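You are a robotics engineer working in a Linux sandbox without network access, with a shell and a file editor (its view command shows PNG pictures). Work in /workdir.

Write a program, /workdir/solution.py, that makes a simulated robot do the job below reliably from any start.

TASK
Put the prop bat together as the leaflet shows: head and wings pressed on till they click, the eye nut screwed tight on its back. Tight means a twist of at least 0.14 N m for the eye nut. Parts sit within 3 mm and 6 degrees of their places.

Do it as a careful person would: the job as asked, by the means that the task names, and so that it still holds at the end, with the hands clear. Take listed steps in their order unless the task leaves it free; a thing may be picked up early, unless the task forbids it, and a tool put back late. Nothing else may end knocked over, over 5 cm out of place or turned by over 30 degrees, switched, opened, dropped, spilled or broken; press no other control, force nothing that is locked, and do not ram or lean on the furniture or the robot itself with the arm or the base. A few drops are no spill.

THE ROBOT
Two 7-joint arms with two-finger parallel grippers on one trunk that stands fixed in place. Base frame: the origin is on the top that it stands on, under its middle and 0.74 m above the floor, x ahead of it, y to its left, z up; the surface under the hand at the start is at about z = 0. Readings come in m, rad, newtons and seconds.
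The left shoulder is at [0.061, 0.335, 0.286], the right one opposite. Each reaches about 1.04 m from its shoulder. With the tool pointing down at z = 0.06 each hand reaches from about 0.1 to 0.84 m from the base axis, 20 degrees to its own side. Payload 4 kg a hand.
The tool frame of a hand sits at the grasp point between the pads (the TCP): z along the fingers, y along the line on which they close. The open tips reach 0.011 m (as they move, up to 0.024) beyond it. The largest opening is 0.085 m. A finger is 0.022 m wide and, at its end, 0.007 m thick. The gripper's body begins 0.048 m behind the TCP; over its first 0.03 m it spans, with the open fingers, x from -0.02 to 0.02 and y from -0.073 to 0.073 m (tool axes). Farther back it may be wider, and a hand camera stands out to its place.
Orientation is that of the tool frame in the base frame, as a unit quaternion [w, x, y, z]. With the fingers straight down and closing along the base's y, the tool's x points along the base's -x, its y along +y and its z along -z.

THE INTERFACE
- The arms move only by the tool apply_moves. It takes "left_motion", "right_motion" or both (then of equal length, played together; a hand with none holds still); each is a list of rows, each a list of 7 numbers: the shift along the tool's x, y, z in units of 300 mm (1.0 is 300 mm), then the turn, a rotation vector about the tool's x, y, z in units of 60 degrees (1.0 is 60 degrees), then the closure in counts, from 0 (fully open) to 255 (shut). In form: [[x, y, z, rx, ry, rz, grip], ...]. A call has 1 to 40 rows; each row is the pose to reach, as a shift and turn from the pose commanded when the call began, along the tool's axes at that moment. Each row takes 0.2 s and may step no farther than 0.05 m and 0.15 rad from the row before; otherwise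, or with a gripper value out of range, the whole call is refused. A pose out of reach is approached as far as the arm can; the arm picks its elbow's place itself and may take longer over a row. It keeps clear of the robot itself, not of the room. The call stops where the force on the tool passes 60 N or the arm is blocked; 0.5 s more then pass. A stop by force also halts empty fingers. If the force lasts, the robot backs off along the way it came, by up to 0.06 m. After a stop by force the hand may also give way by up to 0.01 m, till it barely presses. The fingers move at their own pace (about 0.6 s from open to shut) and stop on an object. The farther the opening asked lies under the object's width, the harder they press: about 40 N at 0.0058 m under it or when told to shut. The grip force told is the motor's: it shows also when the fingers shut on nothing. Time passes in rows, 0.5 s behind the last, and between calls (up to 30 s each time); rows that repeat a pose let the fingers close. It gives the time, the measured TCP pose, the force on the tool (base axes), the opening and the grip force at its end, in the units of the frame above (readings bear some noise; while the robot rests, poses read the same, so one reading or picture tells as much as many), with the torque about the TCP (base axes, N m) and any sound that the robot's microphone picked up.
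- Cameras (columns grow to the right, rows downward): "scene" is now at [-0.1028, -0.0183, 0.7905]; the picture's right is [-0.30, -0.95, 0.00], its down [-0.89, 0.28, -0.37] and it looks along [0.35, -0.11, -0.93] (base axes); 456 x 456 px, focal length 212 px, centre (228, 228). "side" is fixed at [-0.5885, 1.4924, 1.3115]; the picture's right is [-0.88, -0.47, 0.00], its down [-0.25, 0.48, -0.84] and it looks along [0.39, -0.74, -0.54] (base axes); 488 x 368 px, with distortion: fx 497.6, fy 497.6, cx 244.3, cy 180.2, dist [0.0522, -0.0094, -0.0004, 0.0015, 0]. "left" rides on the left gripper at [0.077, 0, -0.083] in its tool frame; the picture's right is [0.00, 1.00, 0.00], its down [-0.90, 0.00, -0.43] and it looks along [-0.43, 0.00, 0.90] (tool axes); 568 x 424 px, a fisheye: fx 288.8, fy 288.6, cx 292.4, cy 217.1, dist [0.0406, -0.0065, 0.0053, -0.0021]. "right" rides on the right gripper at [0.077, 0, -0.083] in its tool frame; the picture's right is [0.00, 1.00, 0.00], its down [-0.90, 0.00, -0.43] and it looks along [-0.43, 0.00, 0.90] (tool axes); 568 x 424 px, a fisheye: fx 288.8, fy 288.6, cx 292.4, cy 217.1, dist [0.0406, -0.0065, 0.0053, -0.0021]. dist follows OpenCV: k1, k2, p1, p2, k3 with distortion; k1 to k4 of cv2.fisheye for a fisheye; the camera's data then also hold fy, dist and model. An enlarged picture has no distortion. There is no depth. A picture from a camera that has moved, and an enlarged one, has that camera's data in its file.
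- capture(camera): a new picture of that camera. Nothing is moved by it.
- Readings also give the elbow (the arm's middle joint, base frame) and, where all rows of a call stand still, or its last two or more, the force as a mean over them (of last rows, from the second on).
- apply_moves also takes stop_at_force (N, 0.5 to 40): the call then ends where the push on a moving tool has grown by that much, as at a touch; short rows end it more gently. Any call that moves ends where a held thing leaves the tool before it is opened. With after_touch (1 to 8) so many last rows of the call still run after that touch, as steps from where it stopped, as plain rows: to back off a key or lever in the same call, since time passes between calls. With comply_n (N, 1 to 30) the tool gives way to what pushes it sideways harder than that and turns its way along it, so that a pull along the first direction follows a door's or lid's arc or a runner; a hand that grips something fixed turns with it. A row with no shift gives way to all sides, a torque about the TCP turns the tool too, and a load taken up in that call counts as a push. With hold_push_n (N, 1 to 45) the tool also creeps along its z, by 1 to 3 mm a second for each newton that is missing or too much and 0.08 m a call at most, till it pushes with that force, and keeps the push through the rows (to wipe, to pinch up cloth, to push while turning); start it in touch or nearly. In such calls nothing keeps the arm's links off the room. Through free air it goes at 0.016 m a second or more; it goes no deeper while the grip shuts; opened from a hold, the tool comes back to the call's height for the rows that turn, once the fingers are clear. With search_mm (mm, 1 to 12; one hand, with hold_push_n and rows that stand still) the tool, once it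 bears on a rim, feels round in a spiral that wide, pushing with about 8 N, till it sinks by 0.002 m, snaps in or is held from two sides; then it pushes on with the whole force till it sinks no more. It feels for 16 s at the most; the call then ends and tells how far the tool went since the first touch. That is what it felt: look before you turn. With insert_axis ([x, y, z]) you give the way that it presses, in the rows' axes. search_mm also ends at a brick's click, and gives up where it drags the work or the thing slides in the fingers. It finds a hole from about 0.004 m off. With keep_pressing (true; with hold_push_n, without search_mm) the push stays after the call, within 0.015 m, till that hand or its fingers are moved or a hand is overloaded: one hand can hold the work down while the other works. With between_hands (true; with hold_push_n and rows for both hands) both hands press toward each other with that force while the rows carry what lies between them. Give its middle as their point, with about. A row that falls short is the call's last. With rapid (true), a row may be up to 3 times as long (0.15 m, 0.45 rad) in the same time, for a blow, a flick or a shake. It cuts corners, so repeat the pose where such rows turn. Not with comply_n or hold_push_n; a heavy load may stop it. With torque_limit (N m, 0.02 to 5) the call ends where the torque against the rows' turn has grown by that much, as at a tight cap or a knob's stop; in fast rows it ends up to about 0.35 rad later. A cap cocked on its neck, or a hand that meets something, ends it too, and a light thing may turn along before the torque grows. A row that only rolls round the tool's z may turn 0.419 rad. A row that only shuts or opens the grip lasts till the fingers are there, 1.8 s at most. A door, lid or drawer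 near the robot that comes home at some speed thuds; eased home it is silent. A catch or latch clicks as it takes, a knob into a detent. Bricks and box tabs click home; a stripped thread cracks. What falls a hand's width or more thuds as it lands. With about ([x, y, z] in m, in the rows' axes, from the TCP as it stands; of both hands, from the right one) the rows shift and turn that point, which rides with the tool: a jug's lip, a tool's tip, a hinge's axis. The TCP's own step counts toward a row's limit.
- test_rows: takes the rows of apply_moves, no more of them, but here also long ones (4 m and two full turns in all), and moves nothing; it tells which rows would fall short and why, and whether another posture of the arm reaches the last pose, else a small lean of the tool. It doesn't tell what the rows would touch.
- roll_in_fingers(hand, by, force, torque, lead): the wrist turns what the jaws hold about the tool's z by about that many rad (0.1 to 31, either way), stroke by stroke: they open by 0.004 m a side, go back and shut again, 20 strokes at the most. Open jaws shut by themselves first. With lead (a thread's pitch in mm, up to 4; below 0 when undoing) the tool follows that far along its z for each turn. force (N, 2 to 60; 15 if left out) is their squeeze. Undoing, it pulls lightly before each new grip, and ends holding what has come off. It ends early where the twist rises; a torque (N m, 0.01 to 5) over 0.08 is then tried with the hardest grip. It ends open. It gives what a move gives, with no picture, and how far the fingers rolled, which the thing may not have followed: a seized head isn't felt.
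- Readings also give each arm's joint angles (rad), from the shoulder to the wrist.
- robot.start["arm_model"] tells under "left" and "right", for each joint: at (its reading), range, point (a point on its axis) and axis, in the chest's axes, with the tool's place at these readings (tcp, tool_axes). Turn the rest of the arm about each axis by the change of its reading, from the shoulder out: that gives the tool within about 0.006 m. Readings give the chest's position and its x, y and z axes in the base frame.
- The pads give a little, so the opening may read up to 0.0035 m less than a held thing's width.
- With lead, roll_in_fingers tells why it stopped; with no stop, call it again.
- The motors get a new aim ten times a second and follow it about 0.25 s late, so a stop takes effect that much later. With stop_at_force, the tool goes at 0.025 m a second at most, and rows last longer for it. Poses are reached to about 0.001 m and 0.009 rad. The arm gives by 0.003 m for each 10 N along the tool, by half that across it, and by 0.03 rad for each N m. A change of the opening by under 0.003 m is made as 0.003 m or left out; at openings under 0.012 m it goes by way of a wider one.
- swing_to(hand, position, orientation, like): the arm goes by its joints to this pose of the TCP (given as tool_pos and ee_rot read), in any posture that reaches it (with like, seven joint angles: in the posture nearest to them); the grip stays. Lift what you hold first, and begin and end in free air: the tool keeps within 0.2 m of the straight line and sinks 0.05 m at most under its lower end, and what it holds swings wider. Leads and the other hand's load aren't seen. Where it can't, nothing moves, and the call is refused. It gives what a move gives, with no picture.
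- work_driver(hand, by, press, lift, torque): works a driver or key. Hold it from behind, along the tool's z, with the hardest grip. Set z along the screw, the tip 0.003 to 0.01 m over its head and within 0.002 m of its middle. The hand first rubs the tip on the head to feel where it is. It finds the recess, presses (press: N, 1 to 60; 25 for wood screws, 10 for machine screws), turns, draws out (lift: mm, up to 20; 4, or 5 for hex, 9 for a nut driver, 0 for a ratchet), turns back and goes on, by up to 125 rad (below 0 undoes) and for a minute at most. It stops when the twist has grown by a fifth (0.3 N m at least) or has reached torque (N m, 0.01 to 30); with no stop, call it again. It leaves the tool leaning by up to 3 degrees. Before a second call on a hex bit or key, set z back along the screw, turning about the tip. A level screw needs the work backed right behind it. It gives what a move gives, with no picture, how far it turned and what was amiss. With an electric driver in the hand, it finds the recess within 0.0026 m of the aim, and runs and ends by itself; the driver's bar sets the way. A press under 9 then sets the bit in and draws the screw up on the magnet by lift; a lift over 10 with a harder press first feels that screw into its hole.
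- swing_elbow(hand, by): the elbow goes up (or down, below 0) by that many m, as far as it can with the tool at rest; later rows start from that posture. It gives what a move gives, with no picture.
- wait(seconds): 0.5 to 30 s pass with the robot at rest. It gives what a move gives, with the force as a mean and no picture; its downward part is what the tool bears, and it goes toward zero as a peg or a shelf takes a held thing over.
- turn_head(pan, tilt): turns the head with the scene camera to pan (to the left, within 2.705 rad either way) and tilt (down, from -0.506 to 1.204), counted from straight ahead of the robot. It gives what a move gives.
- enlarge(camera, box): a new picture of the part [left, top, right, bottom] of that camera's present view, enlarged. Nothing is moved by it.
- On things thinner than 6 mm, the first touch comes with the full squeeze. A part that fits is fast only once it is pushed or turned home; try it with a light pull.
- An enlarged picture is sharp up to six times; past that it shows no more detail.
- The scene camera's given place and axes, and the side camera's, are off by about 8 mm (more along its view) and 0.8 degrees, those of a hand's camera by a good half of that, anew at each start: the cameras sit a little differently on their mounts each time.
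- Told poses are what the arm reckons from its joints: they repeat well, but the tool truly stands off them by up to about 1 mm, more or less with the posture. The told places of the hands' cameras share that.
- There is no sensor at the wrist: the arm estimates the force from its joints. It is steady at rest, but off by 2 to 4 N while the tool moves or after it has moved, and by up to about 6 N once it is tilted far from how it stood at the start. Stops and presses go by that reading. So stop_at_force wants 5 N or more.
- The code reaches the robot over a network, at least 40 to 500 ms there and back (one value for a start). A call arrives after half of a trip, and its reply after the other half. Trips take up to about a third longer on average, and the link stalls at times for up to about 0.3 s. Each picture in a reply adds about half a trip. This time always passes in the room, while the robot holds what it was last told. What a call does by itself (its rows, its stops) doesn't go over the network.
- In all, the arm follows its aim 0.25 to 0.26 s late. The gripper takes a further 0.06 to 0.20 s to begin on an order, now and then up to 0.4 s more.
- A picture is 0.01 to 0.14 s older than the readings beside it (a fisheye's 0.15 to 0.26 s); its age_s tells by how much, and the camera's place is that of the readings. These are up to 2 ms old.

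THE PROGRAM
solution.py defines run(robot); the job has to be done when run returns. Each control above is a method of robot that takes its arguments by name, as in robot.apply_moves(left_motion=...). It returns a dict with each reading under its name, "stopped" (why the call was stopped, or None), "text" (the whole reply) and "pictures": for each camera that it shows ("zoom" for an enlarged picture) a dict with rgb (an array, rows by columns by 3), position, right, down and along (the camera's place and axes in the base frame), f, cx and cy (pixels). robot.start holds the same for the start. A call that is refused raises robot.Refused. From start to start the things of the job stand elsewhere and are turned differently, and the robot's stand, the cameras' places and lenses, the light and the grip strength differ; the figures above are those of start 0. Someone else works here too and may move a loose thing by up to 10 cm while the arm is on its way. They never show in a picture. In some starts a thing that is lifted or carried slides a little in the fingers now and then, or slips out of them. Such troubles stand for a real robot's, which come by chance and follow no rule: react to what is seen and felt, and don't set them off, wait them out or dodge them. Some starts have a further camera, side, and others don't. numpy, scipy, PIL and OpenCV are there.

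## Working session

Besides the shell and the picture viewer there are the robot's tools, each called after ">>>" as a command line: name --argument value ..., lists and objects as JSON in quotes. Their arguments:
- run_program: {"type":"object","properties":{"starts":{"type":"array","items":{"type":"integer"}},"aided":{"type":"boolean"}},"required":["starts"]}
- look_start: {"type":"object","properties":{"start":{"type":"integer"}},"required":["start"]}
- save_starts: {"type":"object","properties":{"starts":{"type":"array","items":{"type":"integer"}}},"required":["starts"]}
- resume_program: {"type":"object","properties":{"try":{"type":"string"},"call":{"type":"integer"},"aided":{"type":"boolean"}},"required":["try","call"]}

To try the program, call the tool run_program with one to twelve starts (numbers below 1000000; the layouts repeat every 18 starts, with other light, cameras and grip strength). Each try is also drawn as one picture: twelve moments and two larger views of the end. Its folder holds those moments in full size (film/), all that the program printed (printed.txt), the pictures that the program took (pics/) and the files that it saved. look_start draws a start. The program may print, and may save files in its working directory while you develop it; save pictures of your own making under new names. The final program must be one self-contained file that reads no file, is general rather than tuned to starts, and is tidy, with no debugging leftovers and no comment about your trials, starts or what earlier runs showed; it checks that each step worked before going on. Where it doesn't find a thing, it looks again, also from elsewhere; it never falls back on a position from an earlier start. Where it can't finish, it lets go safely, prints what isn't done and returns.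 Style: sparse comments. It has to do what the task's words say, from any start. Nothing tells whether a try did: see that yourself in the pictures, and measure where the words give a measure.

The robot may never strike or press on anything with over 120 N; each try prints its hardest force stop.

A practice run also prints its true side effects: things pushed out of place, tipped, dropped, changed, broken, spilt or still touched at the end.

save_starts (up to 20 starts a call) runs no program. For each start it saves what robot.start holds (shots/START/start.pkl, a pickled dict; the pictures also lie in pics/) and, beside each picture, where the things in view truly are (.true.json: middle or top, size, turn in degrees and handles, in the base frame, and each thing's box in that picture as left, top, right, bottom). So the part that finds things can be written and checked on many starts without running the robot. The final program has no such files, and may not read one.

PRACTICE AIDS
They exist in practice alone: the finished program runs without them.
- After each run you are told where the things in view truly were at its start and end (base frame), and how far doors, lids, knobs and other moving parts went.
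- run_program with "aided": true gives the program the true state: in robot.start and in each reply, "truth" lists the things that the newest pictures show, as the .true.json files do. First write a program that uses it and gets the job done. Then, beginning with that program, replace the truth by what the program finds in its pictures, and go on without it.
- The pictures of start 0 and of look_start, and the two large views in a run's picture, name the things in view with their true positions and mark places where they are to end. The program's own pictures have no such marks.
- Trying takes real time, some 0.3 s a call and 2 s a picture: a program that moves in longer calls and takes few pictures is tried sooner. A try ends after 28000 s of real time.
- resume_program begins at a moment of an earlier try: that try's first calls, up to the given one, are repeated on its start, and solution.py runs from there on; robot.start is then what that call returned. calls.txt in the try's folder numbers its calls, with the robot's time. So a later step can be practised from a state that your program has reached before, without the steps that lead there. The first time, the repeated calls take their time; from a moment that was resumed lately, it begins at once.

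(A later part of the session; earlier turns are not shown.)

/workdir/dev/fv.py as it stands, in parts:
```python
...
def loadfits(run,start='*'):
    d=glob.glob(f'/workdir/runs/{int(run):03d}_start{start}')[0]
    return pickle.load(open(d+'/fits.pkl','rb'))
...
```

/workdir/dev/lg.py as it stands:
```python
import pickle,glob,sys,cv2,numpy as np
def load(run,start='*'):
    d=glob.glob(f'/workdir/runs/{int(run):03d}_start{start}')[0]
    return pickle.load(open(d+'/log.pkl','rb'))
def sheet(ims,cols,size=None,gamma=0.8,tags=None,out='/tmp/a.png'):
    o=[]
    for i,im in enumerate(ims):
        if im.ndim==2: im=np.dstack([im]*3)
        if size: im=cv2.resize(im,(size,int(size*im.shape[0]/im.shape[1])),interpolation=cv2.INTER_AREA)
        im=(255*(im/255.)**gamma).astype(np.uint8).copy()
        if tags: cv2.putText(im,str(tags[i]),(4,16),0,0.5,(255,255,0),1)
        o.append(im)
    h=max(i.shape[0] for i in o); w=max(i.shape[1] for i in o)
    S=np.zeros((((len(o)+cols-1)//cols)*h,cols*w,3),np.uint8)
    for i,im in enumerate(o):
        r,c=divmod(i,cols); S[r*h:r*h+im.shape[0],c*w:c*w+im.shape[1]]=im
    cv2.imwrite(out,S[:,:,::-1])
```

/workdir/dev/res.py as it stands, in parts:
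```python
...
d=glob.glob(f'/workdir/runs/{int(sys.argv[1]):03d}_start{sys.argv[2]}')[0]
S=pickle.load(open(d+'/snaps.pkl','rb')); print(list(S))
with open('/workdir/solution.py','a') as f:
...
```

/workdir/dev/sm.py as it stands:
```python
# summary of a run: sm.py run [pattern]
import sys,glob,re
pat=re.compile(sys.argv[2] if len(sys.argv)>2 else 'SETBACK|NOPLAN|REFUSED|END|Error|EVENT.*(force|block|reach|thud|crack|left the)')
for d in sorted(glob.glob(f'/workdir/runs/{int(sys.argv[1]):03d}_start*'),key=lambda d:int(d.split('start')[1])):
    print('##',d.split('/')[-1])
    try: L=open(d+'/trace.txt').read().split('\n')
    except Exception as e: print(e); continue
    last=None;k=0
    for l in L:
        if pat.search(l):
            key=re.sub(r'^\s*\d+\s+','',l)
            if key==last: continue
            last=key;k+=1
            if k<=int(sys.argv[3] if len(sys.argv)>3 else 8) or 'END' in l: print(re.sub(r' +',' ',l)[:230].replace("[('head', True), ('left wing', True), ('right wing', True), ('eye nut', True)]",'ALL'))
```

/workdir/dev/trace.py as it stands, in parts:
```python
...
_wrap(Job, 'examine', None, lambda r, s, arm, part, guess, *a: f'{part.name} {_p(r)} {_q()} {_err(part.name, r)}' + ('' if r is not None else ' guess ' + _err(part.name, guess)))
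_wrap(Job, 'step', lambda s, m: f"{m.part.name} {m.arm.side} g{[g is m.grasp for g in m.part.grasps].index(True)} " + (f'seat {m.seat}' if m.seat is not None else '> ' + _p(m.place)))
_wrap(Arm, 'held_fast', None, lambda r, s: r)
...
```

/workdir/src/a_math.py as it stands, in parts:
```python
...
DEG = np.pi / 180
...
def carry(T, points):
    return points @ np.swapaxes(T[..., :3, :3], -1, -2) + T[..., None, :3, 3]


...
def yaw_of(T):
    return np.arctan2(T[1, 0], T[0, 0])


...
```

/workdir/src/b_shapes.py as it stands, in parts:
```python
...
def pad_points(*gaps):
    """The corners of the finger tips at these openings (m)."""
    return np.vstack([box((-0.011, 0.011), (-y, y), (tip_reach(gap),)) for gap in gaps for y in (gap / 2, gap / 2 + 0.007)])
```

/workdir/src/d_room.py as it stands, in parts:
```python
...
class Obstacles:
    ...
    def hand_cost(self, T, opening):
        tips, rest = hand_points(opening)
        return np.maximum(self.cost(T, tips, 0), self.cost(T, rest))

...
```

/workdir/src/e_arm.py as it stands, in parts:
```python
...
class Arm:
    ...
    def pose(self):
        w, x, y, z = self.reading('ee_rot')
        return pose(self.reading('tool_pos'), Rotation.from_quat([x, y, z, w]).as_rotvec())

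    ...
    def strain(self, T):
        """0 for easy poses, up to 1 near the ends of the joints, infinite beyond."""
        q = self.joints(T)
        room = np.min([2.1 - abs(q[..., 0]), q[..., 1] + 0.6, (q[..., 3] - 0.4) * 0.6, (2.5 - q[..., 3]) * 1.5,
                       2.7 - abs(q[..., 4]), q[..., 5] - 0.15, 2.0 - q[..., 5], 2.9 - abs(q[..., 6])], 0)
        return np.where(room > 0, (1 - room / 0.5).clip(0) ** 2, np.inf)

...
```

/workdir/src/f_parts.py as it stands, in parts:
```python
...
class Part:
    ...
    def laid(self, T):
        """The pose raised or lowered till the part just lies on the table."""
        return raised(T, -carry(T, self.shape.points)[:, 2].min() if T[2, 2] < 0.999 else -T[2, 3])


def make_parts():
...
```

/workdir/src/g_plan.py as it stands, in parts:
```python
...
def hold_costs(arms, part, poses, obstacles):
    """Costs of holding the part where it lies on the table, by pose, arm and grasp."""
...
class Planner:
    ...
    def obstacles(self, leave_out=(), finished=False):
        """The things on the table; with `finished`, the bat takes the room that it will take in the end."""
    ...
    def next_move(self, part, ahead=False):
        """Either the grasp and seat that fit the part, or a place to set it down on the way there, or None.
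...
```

```bash
cd /workdir && python dev/sm.py 24 '' 0 >/dev/null; python dev/sm.py 24 'SETBACK|NOPLAN|SLOW|REFUSED|END|Error|EVENT.*(force|block|reach|thud|crack|left the)' 20; cat runs/024_start5/trace.txt | cut -c1-260
```

```text
## 024_start1
 487 END ALL True cpu 26 pics 87
## 024_start3
 179 EVENT apply_moves stopped in row 17 (left hand): the held thing left the tool; the commanded pose is now the measured one [] [0.0, 42.1]
 179 SETBACK in follow the left arm was held up
 190 NOPLAN next_move ['head', False] 0s
 226 SETBACK in travel the left arm found no way
 378 EVENT apply_moves stopped in row 3 (left hand): the held thing left the tool; the commanded pose is now the measured one [] [0.0, 49.9]
 378 SETBACK in follow the left arm was held up
 406 SETBACK in take the left wing was not gripped well
 488 EVENT apply_moves stopped in row 3 (right hand): the held thing left the tool; the commanded pose is now the measured one [] [32.0, 0.0]
 488 SETBACK in follow the right arm was held up
 802 END ALL True cpu 57 pics 111
## 024_start5
 101 EVENT apply_moves stopped in row 6 (right hand): the held thing left the tool; the commanded pose is now the measured one [] [48.9, 0.0]
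 101 SETBACK in follow the right arm was held up
 113 NOPLAN next_move ['head', True] 1s
 148 NOPLAN next_move ['head', False] 1s
 151 END [('head', False), ('left wing', False), ('right wing', False), ('eye nut', False)] False cpu 30 pics 27
## 024_start7
 581 END ALL True cpu 29 pics 91
## 024_start9
 618 END ALL True cpu 48 pics 97
## 024_start10
 105 SETBACK in take the left wing was not gripped well
 265 EVENT apply_moves stopped in row 5 (left hand): the held thing left the tool; the commanded pose is now the measured one [] [0.0, 51.9]
 265 SETBACK in follow the left arm was held up
 332 EVENT apply_moves stopped in row 3 (left hand): the held thing left the tool; the commanded pose is now the measured one [] [0.0, 84.8]
 332 SETBACK in follow the left arm was held up
 364 EVENT apply_moves stopped in row 7 (left hand): the held thing left the tool; the commanded pose is now the measured one [] [0.0, 84.8]
 364 SETBACK in follow the left arm was held up
 439 EVENT apply_moves stopped in row 3 (right hand): the held thing left the tool; the commanded pose is now the measured one [] [42.4, 0.0]
 439 SETBACK in follow the right arm was held up
 483 EVENT apply_moves stopped in row 6 (right hand): the held thing left the tool; the commanded pose is now the measured one [] [85.3, 0.0]
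 483 SETBACK in follow the right arm was held up
 761 END ALL True cpu 63 pics 113
   2  scan (1, -0.2)
  11   calibrate -> True pic 3 q 0.99/0.52
  13   examine -> body [ 393.4 -239.9    0.5] y-21 t0 pic 5 q 0.96/1.00 err [-1.1 -0.4  0.5] yaw 0.5 tilt 0.1/0
  14   examine -> head [218.6  51.4   8.4] y93 t71 pic 6 q 0.89/1.00 err [-3.3 -3.3  0.4] yaw 0.5 tilt 71.1/71
  15   examine -> left wing [ 189.  -116.8    0.1] y108 t0 pic 7 q 0.94/1.00 err [-3.1 -2.2  0.3] yaw -0.3 tilt 0.4/0
  16   examine -> eye nut None pic 8 q 0.25/1.00 0.55/1.00 0.41/1.00 0.38/1.00 0.63/1.00 0.43/1.00  guess err [-380.9   73.    12.7] yaw 33.0 tilt 0.0/102
  17   examine -> eye nut [418.3 -44.6   9.8] y-89 t102 pic 9 q 0.37/1.00 0.33/1.00 0.34/1.00 0.36/1.00 0.37/1.00 0.89/1.00 0.48/1.00 err [-3.9 -1.  -0. ] yaw 0.1 tilt 102.0/102
  17  scan (1, 0.05)
  22   examine -> right wing [123.6 174.3   0.6] y3 t0 pic 11 q 0.93/1.00 err [-0.5 -3.3  0.1] yaw 0.9 tilt 0.3/0
  22  scan (1, -0.45)
  26  scan (1, -0.7)
  30  scan (0, -0.2)
  39   calibrate -> True pic 16 q 0.99/0.52
  40  scan (0, 0.05)
  44  scan (0, 0.3)
  48  scan (0, 0.55)
  52  step body left g2 > [ 370. -240.    0.] y-20 t0
  58    examine -> body [ 393.9 -239.2    0.3] y-22 t0 pic 21 q 0.98/1.00 err [-0.5  0.4  0.3] yaw -0.9 tilt 0.1/0
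  66   take -> z 74.3 F [0.1 0.2 2.2] gap 37.2 g 38 off [0.  0.  0.1] [0.2 0.3 0.2] q3 0.1
  70   in_hand -> pic 22 q 1.00/0.28 moved [-0.3  0.1  0. ] [ 0.2  0.4 -0.3] err [-0.7 -0.   1.4] yaw -0.9 tilt 0.4/0 gap 37.2
  77  step head right g5 > [230.  20.   0.] y60 t0
  86    examine -> head [222.8  53.9   7.5] y92 t71 pic 23 q 1.00/1.00 err [ 0.9 -0.9 -0.5] yaw 0.4 tilt 71.1/71
  98   take -> z 29.5 F [-0.1  0.7 -1.4] gap 37.2 g 39 off [0.6 0.  0.3] [ 0.  -0.1 -0.2] q3 -0.1
 101     EVENT apply_moves stopped in row 6 (right hand): the held thing left the tool; the commanded pose is now the measured one [] [48.9, 0.0]
 101    SETBACK in follow the right arm was held up
 105  scan (0, 0.05)
 113   examine -> head [242.8  48.5  18. ] y58 t90 pic 25 q 0.34/1.00 0.31/1.00 0.35/1.00 0.28/1.00 0.32/1.00 0.40/1.00 0.29/1.00 0.99/1.00 0.28/1.00 0.26/1.00 0.34/1.00 0.54/1.00 0.39/1.00 0.32/1.00 0.37/1.00 0.42/1.00 err [-2.9  2.3  2.1] yaw -0.7 tilt 89.8/
 113  NOPLAN next_move ['head', True] 1s
 113  step eye nut left g1 > [430.  60.   0.] y150 t0
 119    examine -> eye nut [421.1 -43.    9.9] y-90 t102 pic 26 q 0.60/1.00 0.64/1.00 0.82/1.00 0.89/1.00 err [-1.2  1.1 -0.1] yaw -1.2 tilt 102.1/102
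 128     nudge -> [-0. -0. -1.] z 23.4 F [0.  0.4 2.2] gap 42.4 g 0
 129     nudge -> [-0. -0. -1.] z 23.3 F [-0.4  0.8  5.3] gap 42.4 g 0
 130     nudge -> [0. 0. 1.] z 23.3 F [0.  0.7 2.9] gap 42.4 g 0
 130    touch_down -> pads at -0.2
 133   take -> z 24.7 F [0.1 0.7 2.4] gap 28.8 g 39 off [-0.5 -0.  -0.5] [-0.2 -0.3 -0.2] q3 0.2
 139   in_hand -> pic 27 q 0.84/0.67 moved [-0.2 -0.2  2. ] [ 0.   4.5 -0. ] err [0.5 0.9 0.3] yaw 2.0 tilt 4.4/0 gap 28.8
 148  NOPLAN next_move ['head', False] 1s
 151  END [('head', False), ('left wing', False), ('right wing', False), ('eye nut', False)] False cpu 30 pics 27
```

View /workdir/runs/024_start1/film.png

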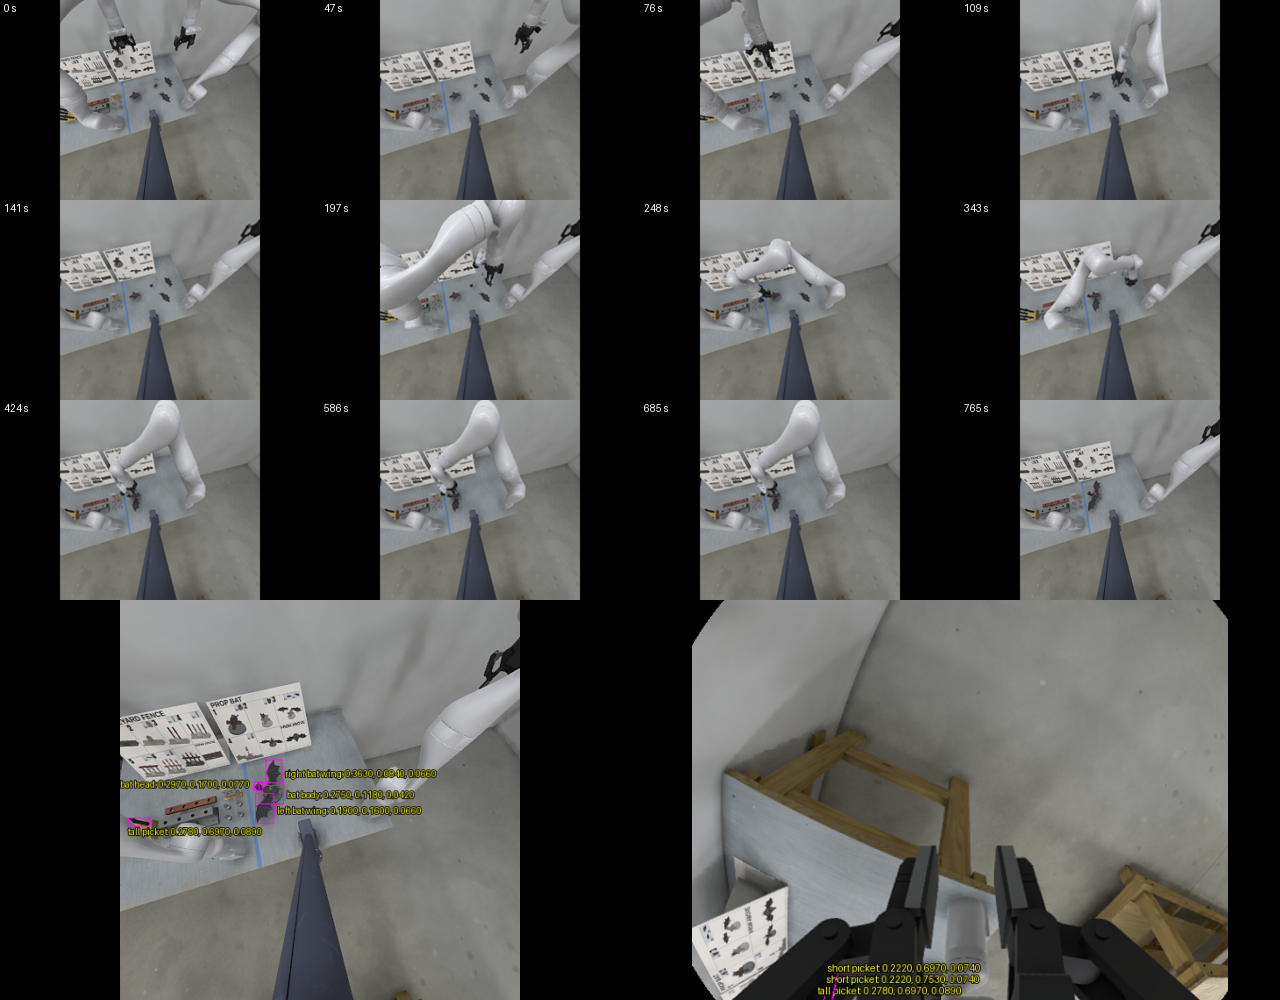

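```bash
cd /workdir && grep -A200 'step eye nut .* seat' runs/024_start1/trace.txt | cut -c1-220 | sed 's/  */ /g' | head -70
```

```text
 229 step eye nut right g11 seat 2
 238 examine -> eye nut [ 469.4 -219.6 -0.2] y90 t0 pic 33 q 0.66/1.00 0.66/1.00 0.66/1.00 0.65/1.00 0.66/1.00 0.66/1.00 0.73/1.00 0.77/1.00 err [0.4 0.4 0.5] yaw -0.8 tilt 0.0/0
 250 take -> z 35.0 F [ 0.3 0.8 -0.7] gap 5.9 g 28 off [ 0.5 0. -0.1] [ 0.1 -0.2 -0.2] q3 -0.0
 254 in_hand -> pic 34 q 1.00/0.20 moved [-0.1 0. -0.7] [-0.1 0.3 0. ] err [-0.5 0. 1.4] yaw 0.5 tilt 0.8/1 gap 5.9
 258 line_up -> pic 35 q 0.90/1.00 body err [0.3 0.7 1.2] yaw -0.7 tilt 0.1/0 off [ 0. -0.2 12.8] home z 112.6 z 125.4 F [-0.9 -0.5 0.3] gap 5.9 g 28
 261 nudge -> [-0. -0. -1.] z 119.0 F [-0.8 -0.3 0.5] gap 5.9 g 28
 262 nudge -> [-0. -0. -1.] z 117.9 F [-1.4 -1. -0.1] gap 5.9 g 28
 263 nudge -> [-0. -0. -1.] z 117.9 F [-1.5 -1.4 2.9] gap 5.9 g 28
 264 nudge -> [-0. -0. -1.] z 117.9 F [-1.4 -1.3 3. ] gap 5.9 g 28
 265 nudge -> [-0. -0. -1.] z 117.9 F [-1.7 -1.9 4.9] gap 5.9 g 28
 266 nudge -> [0. 0. 2.7] z 117.9 F [-1.1 -0.6 0.6] gap 5.9 g 28
 266 touch_down -> pads at 93.6
 267 nudge -> [-0. -0. -3.] z 117.9 F [-1.8 -2.3 6.4] gap 5.9 g 28
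 269 twist -> 90 along -0.1 sum 0.25 pic 36 q 0.94/0.39 z 117.6 F [ 0.2 -2.5 5.4] gap 5.9 g 28 Tz 0.09 bat 90.0 [272. 120. 42.] eye 29.0 [272. 110. 101.]
 270 nudge -> [0. 0. 3.] z 117.6 F [ 2.3 -1.2 -0.6] gap 5.9 g 28
 271 nudge -> [0. 0. 1.2] z 117.6 F [ 2.6 -0.7 -2.5] gap 5.9 g 28
 272 nudge -> [0. 0. 1.2] z 117.8 F [-1. -1.6 -5.9] gap 5.9 g 28
 273 nudge -> [-0. -0. -2.4] z 117.7 F [-1.4 -3.2 -1.9] gap 5.9 g 28
 273 held_fast -> True
 277 twist -> 102 along 1.5 sum 0.53 pic 37 q 0.93/0.69 z 116.9 F [-0.9 0.9 -1.1] gap 11.1 g 1 Tz 0.02 bat 88.0 [271. 119. 42.] eye -60.0 [271. 109. 101.]
 286 twist -> 192 along 0.3 sum 1.03 pic 38 q 0.91/0.66 z 116.3 F [ 0.3 -0.5 0. ] gap 11.8 g 1 Tz -0.04 bat 88.0 [271. 119. 42.] eye 124.0 [271. 109. 100.]
 297 twist -> 192 along 0.2 sum 1.53 pic 39 q 0.92/0.63 z 116.7 F [ 2.1 0.8 -0.2] gap 11.1 g 2 Tz 0.01 bat 87.0 [271. 119. 42.] eye -58.0 [271. 109. 100.]
 310 twist -> 192 along 0.2 sum 2.03 pic 40 q 0.96/0.67 z 116.0 F [ 1.5 1. -1.1] gap 11.5 g 2 Tz -0.01 bat 87.0 [271. 119. 42.] eye 122.0 [271. 109. 99.]
 319 twist -> 192 along 0.1 sum 2.53 pic 41 q 0.92/0.68 z 115.6 F [0.9 0.7 1.6] gap 11.5 g 1 Tz 0.01 bat 87.0 [271. 119. 42.] eye -58.0 [271. 109. 99.]
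 332 twist -> 192 along 0.2 sum 3.03 pic 42 q 0.91/0.65 z 115.1 F [ 2.8 0.6 -1.4] gap 11.8 g 2 Tz 0.05 bat 87.0 [271. 119. 42.] eye 124.0 [271. 108. 98.]
 341 twist -> 192 along 0.2 sum 3.53 pic 43 q 0.96/0.66 z 114.4 F [-1.5 1.6 -1.2] gap 11.8 g 1 Tz 0.02 bat 87.0 [271. 119. 42.] eye -57.0 [271. 108. 98.]
 354 twist -> 192 along 0.0 sum 4.03 pic 44 q 0.92/0.66 z 115.1 F [ 0.2 1. -0.6] gap 11.8 g 0 Tz 0.09 bat 87.0 [271. 119. 42.] eye 122.0 [271. 108. 97.]
 367 twist -> 192 along 0.3 sum 4.52 pic 45 q 0.92/0.65 z 113.2 F [ 0.3 0. -0.8] gap 11.5 g 2 Tz -0.05 bat 87.0 [272. 118. 42.] eye -57.0 [271. 108. 97.]
 375 nudge -> [-0. -0. -3.] z 113.5 F [ 0.5 -1.8 5.9] gap 5.9 g 28
 377 twist -> 10 along -0.1 sum 4.52 pic 46 q 0.90/0.89 z 113.5 F [ 0.1 -0.9 5.9] gap 5.9 g 28 Tz 0.07 bat 87.0 [272. 118. 42.] eye -70.0 [271. 108. 97.]
 379 twist -> 10 along 0.0 sum 4.55 pic 47 q 0.87/0.90 z 113.5 F [ 1. -1.3 6.5] gap 5.9 g 28 Tz 0.07 bat 87.0 [272. 118. 42.] eye -80.0 [271. 108. 97.]
 381 twist -> 10 along 0.0 sum 4.58 pic 48 q 0.89/0.89 z 113.4 F [-0.3 -0.3 6. ] gap 5.9 g 28 Tz 0.04 bat 87.0 [272. 118. 42.] eye -90.0 [271. 108. 97.]
 383 twist -> 10 along -0.0 sum 4.60 pic 49 q 0.91/0.91 z 113.4 F [ 0.1 -1.7 6.3] gap 5.9 g 28 Tz 0.03 bat 86.0 [272. 118. 42.] eye -100.0 [271. 108. 97.]
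 385 twist -> 10 along 0.0 sum 4.63 pic 50 q 0.90/0.88 z 113.5 F [ 0.1 -1.2 5.7] gap 5.9 g 28 Tz 0.01 bat 86.0 [272. 118. 42.] eye -110.0 [271. 108. 97.]
 387 twist -> 10 along -0.1 sum 4.66 pic 51 q 0.93/0.87 z 113.4 F [ 0.6 -0.9 6.1] gap 5.9 g 28 Tz -0.08 bat 86.0 [272. 118. 42.] eye -120.0 [271. 108. 97.]
 389 twist -> 10 along 0.1 sum 4.69 pic 52 q 0.91/0.81 z 113.4 F [ 0.6 -1.6 5.4] gap 5.9 g 28 Tz 0.06 bat 86.0 [272. 118. 42.] eye -130.0 [271. 108. 96.]
 391 twist -> 10 along -0.1 sum 4.71 pic 53 q 0.86/0.54 z 113.3 F [-1.3 -1.4 5.7] gap 5.9 g 28 Tz 0.08 bat 86.0 [272. 118. 42.] eye -140.0 [271. 108. 96.]
 393 twist -> 10 along 0.1 sum 4.74 pic 54 q 0.81/0.38 z 113.2 F [-1.2 -0.4 6.2] gap 5.9 g 28 Tz 0.00 bat 86.0 [272. 118. 42.] eye -150.0 [271. 108. 96.]
 395 twist -> 10 along 0.1 sum 4.77 pic 55 q 0.88/0.29 z 113.2 F [-1.6 -1.3 5.9] gap 5.9 g 28 Tz -0.03 bat 86.0 [272. 118. 42.] eye -160.0 [271. 108. 96.]
 397 twist -> 10 along -0.2 sum 4.80 pic 56 q 0.90/0.29 z 113.2 F [-2.9 -1.1 6.7] gap 5.9 g 28 Tz 0.00 bat 86.0 [272. 118. 42.] eye -170.0 [271. 108. 96.]
 399 twist -> 10 along 0.1 sum 4.82 pic 57 q 0.88/0.30 z 113.1 F [-1.1 -0.1 6.4] gap 5.9 g 28 Tz -0.17 bat 86.0 [272. 118. 42.] eye 180.0 [271. 108. 96.]
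 401 twist -> 10 along -0.1 sum 4.85 pic 58 q 0.86/0.35 z 113.1 F [-2.7 0.7 6.1] gap 5.9 g 28 Tz -0.13 bat 86.0 [272. 118. 42.] eye 170.0 [271. 108. 96.]
 403 twist -> 10 along -0.0 sum 4.88 pic 59 q 0.90/0.42 z 113.0 F [-1.6 -0.5 6.4] gap 5.9 g 28 Tz -0.03 bat 86.0 [272. 118. 42.] eye 160.0 [271. 108. 96.]
 405 twist -> 10 along -0.1 sum 4.91 pic 60 q 0.96/0.50 z 113.0 F [-1.5 1.2 6.2] gap 5.9 g 28 Tz 0.02 bat 86.0 [272. 118. 42.] eye 150.0 [271. 108. 96.]
 407 twist -> 10 along 0.1 sum 4.94 pic 61 q 0.94/0.63 z 113.0 F [-3.2 -0.3 5.9] gap 5.9 g 28 Tz 0.02 bat 86.0 [272. 118. 42.] eye 140.0 [271. 108. 96.]
 409 twist -> 10 along 0.0 sum 4.96 pic 62 q 0.98/0.63 z 112.9 F [-1.1 1.3 4.3] gap 5.9 g 28 Tz -0.03 bat 86.0 [272. 118. 42.] eye 130.0 [271. 108. 96.]
 411 twist -> 10 along -0.1 sum 4.99 pic 63 q 0.91/0.65 z 113.1 F [-0.1 2.1 5.7] gap 5.9 g 28 Tz 0.10 bat 86.0 [272. 118. 42.] eye 120.0 [271. 108. 96.]
 412 nudge -> [0. 0. 3.] z 113.1 F [-0.2 4.2 0.1] gap 5.9 g 28
 422 nudge -> [-0. -0. -3.] z 113.5 F [-1.3 -1.7 6.4] gap 5.9 g 28
 424 twist -> 10 along -0.0 sum 5.02 pic 64 q 0.85/0.88 z 113.5 F [-1.4 -0.2 5.2] gap 5.9 g 28 Tz 0.12 bat 86.0 [272. 118. 42.] eye 110.0 [271. 108. 96.]
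 426 twist -> 10 along -0.0 sum 5.05 pic 65 q 0.88/0.91 z 113.4 F [0.3 0.1 4.5] gap 5.9 g 28 Tz 0.07 bat 86.0 [272. 118. 42.] eye 100.0 [271. 108. 96.]
 428 twist -> 10 along 0.1 sum 5.07 pic 66 q 0.88/0.88 z 113.4 F [-0.7 -0.3 5. ] gap 5.9 g 28 Tz -0.04 bat 86.0 [272. 118. 42.] eye 89.0 [271. 108. 96.]
 430 twist -> 10 along -0.0 sum 5.10 pic 67 q 0.90/0.89 z 113.4 F [-0.3 0. 6.3] gap 5.9 g 28 Tz 0.10 bat 86.0 [272. 118. 42.] eye 79.0 [271. 108. 96.]
 432 twist -> 10 along 0.0 sum 5.13 pic 68 q 0.91/0.88 z 113.3 F [-0.9 1.1 6. ] gap 5.9 g 28 Tz 0.02 bat 86.0 [272. 118. 42.] eye 70.0 [271. 108. 96.]
 434 twist -> 10 along 0.0 sum 5.16 pic 69 q 0.95/0.86 z 113.3 F [-3. -0.6 6.2] gap 5.9 g 28 Tz -0.03 bat 86.0 [272. 118. 42.] eye 59.0 [271. 108. 96.]
 436 twist -> 10 along -0.0 sum 5.19 pic 70 q 0.92/0.82 z 113.2 F [-1.3 -1.3 6.2] gap 5.9 g 28 Tz 0.05 bat 86.0 [272. 118. 42.] eye 49.0 [271. 108. 96.]
 438 twist -> 10 along -0.1 sum 5.21 pic 71 q 0.94/0.53 z 113.2 F [-3.3 -1.8 5.3] gap 5.9 g 28 Tz -0.03 bat 86.0 [272. 118. 42.] eye 40.0 [271. 108. 96.]
 440 twist -> 10 along -0.0 sum 5.24 pic 72 q 0.85/0.41 z 113.1 F [-3.6 -1.1 7.1] gap 5.9 g 29 Tz 0.05 bat 86.0 [272. 118. 42.] eye 30.0 [271. 108. 96.]
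 442 twist -> 10 along 0.3 sum 5.27 pic 73 q 0.78/0.29 z 113.1 F [-1.5 -0.9 2.9] gap 5.9 g 28 Tz 0.05 bat 86.0 [272. 119. 42.] eye 19.0 [271. 108. 96.]
 444 twist -> 10 along -0.2 sum 5.30 pic 74 q 0.92/0.27 z 113.0 F [-1.4 -0.4 2.7] gap 5.9 g 28 Tz 0.09 bat 86.0 [272. 119. 42.] eye 10.0 [271. 108. 96.]
 446 twist -> 10 along -0.0 sum 5.33 pic 75 q 0.90/0.28 z 113.0 F [-1.3 -1.1 3.1] gap 5.9 g 28 Tz 0.12 bat 86.0 [272. 119. 42.] eye -1.0 [271. 108. 96.]
 448 twist -> 10 along -0.1 sum 5.35 pic 76 q 0.91/0.33 z 112.9 F [-2.3 -1.2 3.3] gap 5.9 g 28 Tz 0.15 bat 86.0 [272. 119. 42.] eye -11.0 [271. 108. 96.]
 450 twist -> 10 along 0.1 sum 5.38 pic 77 q 0.94/0.40 z 112.9 F [-2.5 -0.2 2.6] gap 5.9 g 28 Tz 0.10 bat 86.0 [272. 119. 42.] eye -21.0 [271. 108. 96.]
 452 twist -> 10 along -0.1 sum 5.41 pic 78 q 0.96/0.53 z 113.1 F [-3.1 -2.1 3.8] gap 5.9 g 28 Tz -0.11 bat 86.0 [272. 119. 42.] eye -30.0 [271. 108. 96.]
 454 twist -> 10 along 0.0 sum 5.44 pic 79 q 0.92/0.61 z 113.0 F [-2.6 -0.1 5.8] gap 5.9 g 28 Tz 0.00 bat 86.0 [272. 119. 42.] eye -41.0 [271. 108. 96.]
 456 twist -> 10 along -0.0 sum 5.46 pic 80 q 0.98/0.61 z 113.0 F [-2.1 -0.7 5.1] gap 5.9 g 28 Tz -0.05 bat 86.0 [272. 119. 42.] eye -50.0 [271. 108. 96.]
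 458 twist -> 10 along 0.0 sum 5.49 pic 81 q 0.98/0.64 z 112.9 F [0.1 0.5 3.4] gap 5.9 g 28 Tz -0.01 bat 86.0 [272. 119. 42.] eye -60.0 [271. 108. 96.]
 459 nudge -> [0. 0. 3.] z 112.9 F [ 0.8 2.6 -0.1] gap 5.9 g 28
 468 nudge -> [-0. -0. -3.] z 112.3 F [ 1.4 -0.9 4.7] gap 5.9 g 28
 470 twist -> 10 along 0.1 sum 5.52 pic 82 q 0.85/0.89 z 112.2 F [ 0.7 -3.1 7.3] gap 5.9 g 28 Tz 0.03 bat 86.0 [272. 119. 42.] eye -70.0 [271. 108. 96.]
```

```bash
cd /workdir && for s in 3 7 9 10; do echo "## $s"; grep -A300 'step eye nut .* seat' runs/024_start$s/trace.txt | grep -E 'twist|held_fast' | cut -c1-200 | sed 's/  */ /g; s/pic [0-9]* q//' | awk 'NR<=3 || /along [0-9]/ && !/along 0\./ || 0' | tail -12; done
```

```text
## 3
 580 twist -> 90 along 0.6 sum 0.25  0.92/0.59 z 115.2 F [-1.5 -1.4 6.9] gap 6.0 g 35 Tz -0.03 bat -144.0 [ 368. -100. 42.] eye 171.0 [376. -94. 101.]
 583 held_fast -> True
 587 twist -> 102 along -0.5 sum 0.53  0.93/0.82 z 114.8 F [ 1. 0. -3.2] gap 11.5 g 1 Tz -0.06 bat -144.0 [ 368. -100. 42.] eye 84.0 [376. -94. 101.]
 600 twist -> 192 along 1.4 sum 1.03  0.94/0.78 z 117.4 F [-0.6 -1.5 -1.9] gap 11.5 g 1 Tz 0.07 bat -145.0 [ 369. -101. 42.] eye -95.0 [377. -95. 100.]
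 793 twist -> 10 along 8.2 sum 5.61  0.38/0.68 0.91/0.72 z 112.1 F [-0.6 -0.9 5. ] gap 6.0 g 35 Tz 0.20 bat -156.0 [ 371. -100. 42.] eye 33.0 [380. -95. 96.]
 795 twist -> 10 along 10.0 sum 5.61  0.08/0.75 0.93/0.72 z 112.0 F [ 0.9 -2.1 4. ] gap 6.0 g 35 Tz 0.31 bat -166.0 [370. -99. 42.] eye 23.0 [380. -96. 96.]
## 7
 361 twist -> 90 along 0.3 sum 0.25  0.91/0.63 z 117.5 F [-3.1 0.3 9.9] gap 6.1 g 30 Tz 0.18 bat -121.0 [ 353. -119. 42.] eye 179.0 [ 358. -110. 101.]
 365 held_fast -> True
 369 twist -> 102 along -0.4 sum 0.53  0.86/0.90 z 117.3 F [-0.6 0.5 2.3] gap 11.5 g 0 Tz 0.26 bat -121.0 [ 353. -119. 42.] eye 92.0 [ 358. -110. 101.]
 570 twist -> 10 along 1.0 sum 5.60  0.94/0.73 z 112.2 F [-3.4 0.5 8.2] gap 6.1 g 30 Tz 0.53 bat -126.0 [ 355. -119. 42.] eye 50.0 [ 361. -110. 96.]
 572 twist -> 10 along 8.1 sum 5.60  0.93/0.76 z 112.3 F [-2.6 0.2 8.2] gap 6.1 g 31 Tz 0.53 bat -134.0 [ 356. -118. 42.] eye 41.0 [ 363. -111. 96.]
 574 twist -> 10 along 10.2 sum 5.60  0.10/0.67 0.95/0.73 z 112.2 F [-0.8 -1. 6.9] gap 6.1 g 30 Tz 0.58 bat -144.0 [ 355. -117. 42.] eye 31.0 [ 363. -111. 96.]
## 9
 402 twist -> 90 along -0.1 sum 0.25  0.93/0.89 z 117.5 F [-4.8 2.2 7.8] gap 5.9 g 37 Tz -0.07 bat -60.0 [269. 161. 42.] eye -90.0 [264. 170. 101.]
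 406 held_fast -> True
 410 twist -> 102 along -0.0 sum 0.53  0.95/0.60 z 117.7 F [-1.2 1.5 0.1] gap 11.5 g 1 Tz -0.07 bat -60.0 [270. 161. 42.] eye -177.0 [265. 169. 101.]
 609 twist -> 10 along 10.1 sum 5.61  0.15/0.88 0.97/0.86 z 112.9 F [-2.4 0.7 8. ] gap 5.9 g 37 Tz 0.27 bat -72.0 [268. 161. 42.] eye 132.0 [265. 171. 96.]
 611 twist -> 10 along 10.0 sum 5.61  0.10/0.88 0.94/0.85 z 112.8 F [-1.2 2.3 6.9] gap 6.3 g 37 Tz 0.42 bat -82.0 [266. 161. 42.] eye 122.0 [265. 171. 96.]
## 10
 537 twist -> 90 along -0.3 sum 0.25  0.94/0.61 z 117.6 F [ 1.7 -0.3 5.4] gap 6.0 g 35 Tz 0.04 bat -11.0 [188. 22. 42.] eye -146.0 [178. 24. 101.]
 541 held_fast -> True
 545 twist -> 102 along -0.1 sum 0.53  0.93/0.44 z 117.2 F [-0.2 1.4 -1.4] gap 11.2 g 1 Tz 0.01 bat -11.0 [188. 22. 42.] eye 125.0 [178. 24. 101.]
 750 twist -> 10 along 2.3 sum 5.60  0.93/0.40 z 112.8 F [1.6 0.5 6.1] gap 6.0 g 35 Tz 0.43 bat -14.0 [186. 21. 42.] eye 85.0 [176. 24. 96.]
 752 twist -> 10 along 9.6 sum 5.61  0.33/0.34 0.90/0.38 z 112.7 F [ 1. -1.1 7. ] gap 6.4 g 35 Tz 0.41 bat -23.0 [186. 20. 42.] eye 76.0 [176. 24. 96.]
 754 twist -> 10 along 10.3 sum 5.61  0.09/0.29 0.86/0.40 z 112.7 F [1.2 1.1 7.2] gap 6.4 g 35 Tz 0.36 bat -34.0 [185. 18. 42.] eye 65.0 [176. 24. 96.]
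```

```bash
cd /workdir/dev && cat ns.py && cat > pl.py <<'EOF'
# offline planner state from a snapshot
import pickle,zlib,glob,time
from ns import *
np.set_printoptions(precision=2,suppress=True,linewidth=200)
def state(run,start,call=None):
    d=glob.glob(f'/workdir/runs/{int(run):03d}_start{start}')[0]
    S=pickle.load(open(d+'/snaps.pkl','rb'))
    if call is None: print(list(S)); call=list(S)[-1]
    d=pickle.loads(zlib.decompress(S[call]))
    arms=[Arm.__new__(Arm) for _ in range(2)]
    for a,v in zip(arms,d['arms']): a.__dict__.update(v)
    parts=make_parts()
    for p,v in zip(parts,d['parts']):
        p.pose,p.mounted=v['pose'],v['mounted']
        if v['mishaps'].shape==p.mishaps.shape: p.mishaps=v['mishaps']
    P=Planner(arms,parts); P.heights,P.floor=d['heights'],d['floor']
    return P
def tell(m):
    if m is None: return 'None'
    return f"{m.part.name} {m.arm.side} g{[g is m.grasp for g in m.part.grasps].index(True)} "+(f'seat {m.seat}' if m.seat is not None else f'> {m.place[:3,3]} up {m.place[2,:3]} yaw {yaw_of(m.place)/DEG:.0f}')
EOF
cat > t14.py <<'EOF'
from pl import *
P=state(24,5,113); h=P.parts[1]
print(h.pose)
here=h.laid(h.pose); print(here[2,3],h.pose[2,3])
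now=P.obstacles([h])
print(hold_costs(P.arms,h,here[None],now)[0])
for k,g in enumerate(h.grasps):
    T=here@g.pose
    print(k,'tilt',round(np.degrees(np.arccos(-T[2,2]))),'y',T[2,1].round(2),'pad',(carry(T,pad_points(g.width,g.opening))[:,2].min()*1e3).round(1),[a.strain(T).round(2) for a in P.arms],now.hand_cost(T,g.opening)) if T[2,2]<-0.3 else 0
print(tell(P.next_move(h)))
EOF
python t14.py
```

```text
import sys,glob
sys.path.insert(0,'/workdir/dev')
from lg import *
for _f in sorted(glob.glob('/workdir/src/*.py')): exec(compile(open(_f).read(),_f,'exec'))
np.set_printoptions(precision=2,suppress=True,linewidth=200)
def toolpose(o,side):
    w,x,y,z=o[side+'_ee_rot']; return pose(o[side+'_tool_pos'],Rotation.from_quat([x,y,z,w]).as_rotvec())
def shots(run,start):
    st,L=load(run,start); last=st; out=[]
    for n,kw,o in L:
        if 'left_tool_pos' in o: last=o
        if n in('capture','enlarge'):
            s=kw['camera']; out.append(dict(kind=n,side=s,box=kw.get('box'),data=list(o['pictures'].values())[0],tool=toolpose(last,s),gap=last[s+'_finger_gap'],truth=o.get('truth')))
    return st,out
MID={'bat head':[5.3,0,24.7],'eye nut':[0,0,18.7],'bat body':[-1.6,0,42],'left bat wing':[-4.3,63.5,7.7],'right bat wing':[-4.3,-63.5,7.7]}
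def truepose(t):
    T=flat(0,0,t['yaw']*DEG)@pose(turn=(t['tilt']*DEG,0,0)); T[:3,3]=np.array(t['centre'])-T[:3,:3]@MID[t['name']]*MM; return T
def draw(pic,shape,T,im=None,col=(0,255,0)):
    im=pic.data['rgb'].copy() if im is None else im
    for u in outline(pic,shape,T)[1]:
        x,y=np.round(u).astype(int)
        if 0<=y<im.shape[0] and 0<=x<im.shape[1]: im[y:y+1+(im.shape[0]>450),x:x+1+(im.shape[0]>450)]=col if not pic.hidden[y,x] else (255,0,0)
    return im
def mapim(h,floor=None):
    im=cv2.applyColorMap(np.clip(h/0.3*255,0,255).astype(np.uint8),cv2.COLORMAP_JET)[:,:,::-1].copy(); im[h==0]=(90,90,90)
    if floor is not None: im[floor&(h==0)]=230
    return np.ascontiguousarray(im[::-1,::-1])
RUNS=[(17,18)]+[(18,s) for s in (19,20,21,22,23,24,25,26,27,30,31,32)]
[[ 0.44  0.29  0.85  0.24]
 [ 0.71  0.47 -0.52  0.05]
 [-0.55  0.83  0.    0.02]
 [ 0.    0.    0.    1.  ]]
0.0166328994241173 0.0179851209859073
[[ inf  inf  inf  inf  inf  inf  inf  inf  inf  inf  inf  inf  inf  inf  inf  inf  inf  inf  inf  inf  inf  inf  inf  inf  inf  inf  inf  inf  inf  inf  inf  inf  inf  inf  inf  inf  inf  inf  inf
   inf 0.53 0.53  inf  inf  inf  inf  inf  inf  inf  inf  inf  inf  inf  inf  inf  inf  inf  inf  inf  inf  inf  inf  inf  inf  inf  inf]
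 [ inf  inf  inf  inf  inf  inf  inf  inf  inf  inf  inf  inf  inf  inf  inf  inf  inf  inf  inf  inf  inf  inf  inf  inf  inf  inf  inf  inf  inf  inf  inf  inf  inf  inf  inf  inf  inf  inf  inf
   inf  inf  inf  inf  inf  inf  inf  inf  inf  inf  inf  inf  inf  inf  inf  inf  inf  inf  inf  inf  inf  inf  inf  inf  inf  inf  inf]]
4 tilt 68 y -0.54 pad -13.4 [np.float64(0.67), np.float64(0.41)] inf
5 tilt 68 y 0.54 pad -13.4 [np.float64(0.16), np.float64(0.41)] inf
6 tilt 55 y -0.54 pad -12.5 [np.float64(0.44), np.float64(0.17)] inf
7 tilt 55 y 0.54 pad -12.5 [np.float64(0.0), np.float64(0.17)] inf
8 tilt 43 y -0.54 pad -10.6 [np.float64(0.11), np.float64(0.02)] 0.0
9 tilt 43 y 0.54 pad -10.6 [np.float64(0.0), np.float64(0.02)] 0.0
20 tilt 64 y 0.83 pad -15.7 [np.float64(0.64), np.float64(0.3)] inf
21 tilt 64 y -0.83 pad -15.7 [np.float64(0.64), np.float64(0.3)] inf
22 tilt 59 y 0.83 pad -14.2 [np.float64(0.09), np.float64(inf)] inf
23 tilt 59 y -0.83 pad -14.2 [np.float64(0.09), np.float64(inf)] inf
24 tilt 56 y 0.83 pad -12.7 [np.float64(0.0), np.float64(inf)] inf
25 tilt 56 y -0.83 pad -12.7 [np.float64(0.0), np.float64(inf)] inf
34 tilt 61 y 0.42 pad -7.3 [np.float64(0.61), np.float64(0.75)] inf
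35 tilt 61 y -0.42 pad -7.3 [np.float64(0.61), np.float64(0.0)] inf
36 tilt 44 y 0.42 pad -5.5 [np.float64(0.06), np.float64(0.32)] 0.0
37 tilt 44 y -0.42 pad -5.5 [np.float64(0.0), np.float64(0.0)] 0.0
38 tilt 31 y 0.42 pad -3.1 [np.float64(0.0), np.float64(0.27)] 0.0
39 tilt 31 y -0.42 pad -3.1 [np.float64(0.0), np.float64(0.27)] 0.0
40 tilt 25 y 0.42 pad -0.6 [np.float64(0.0), np.float64(inf)] 0.0
41 tilt 25 y -0.42 pad -0.6 [np.float64(0.0), np.float64(inf)] 0.0
None
```

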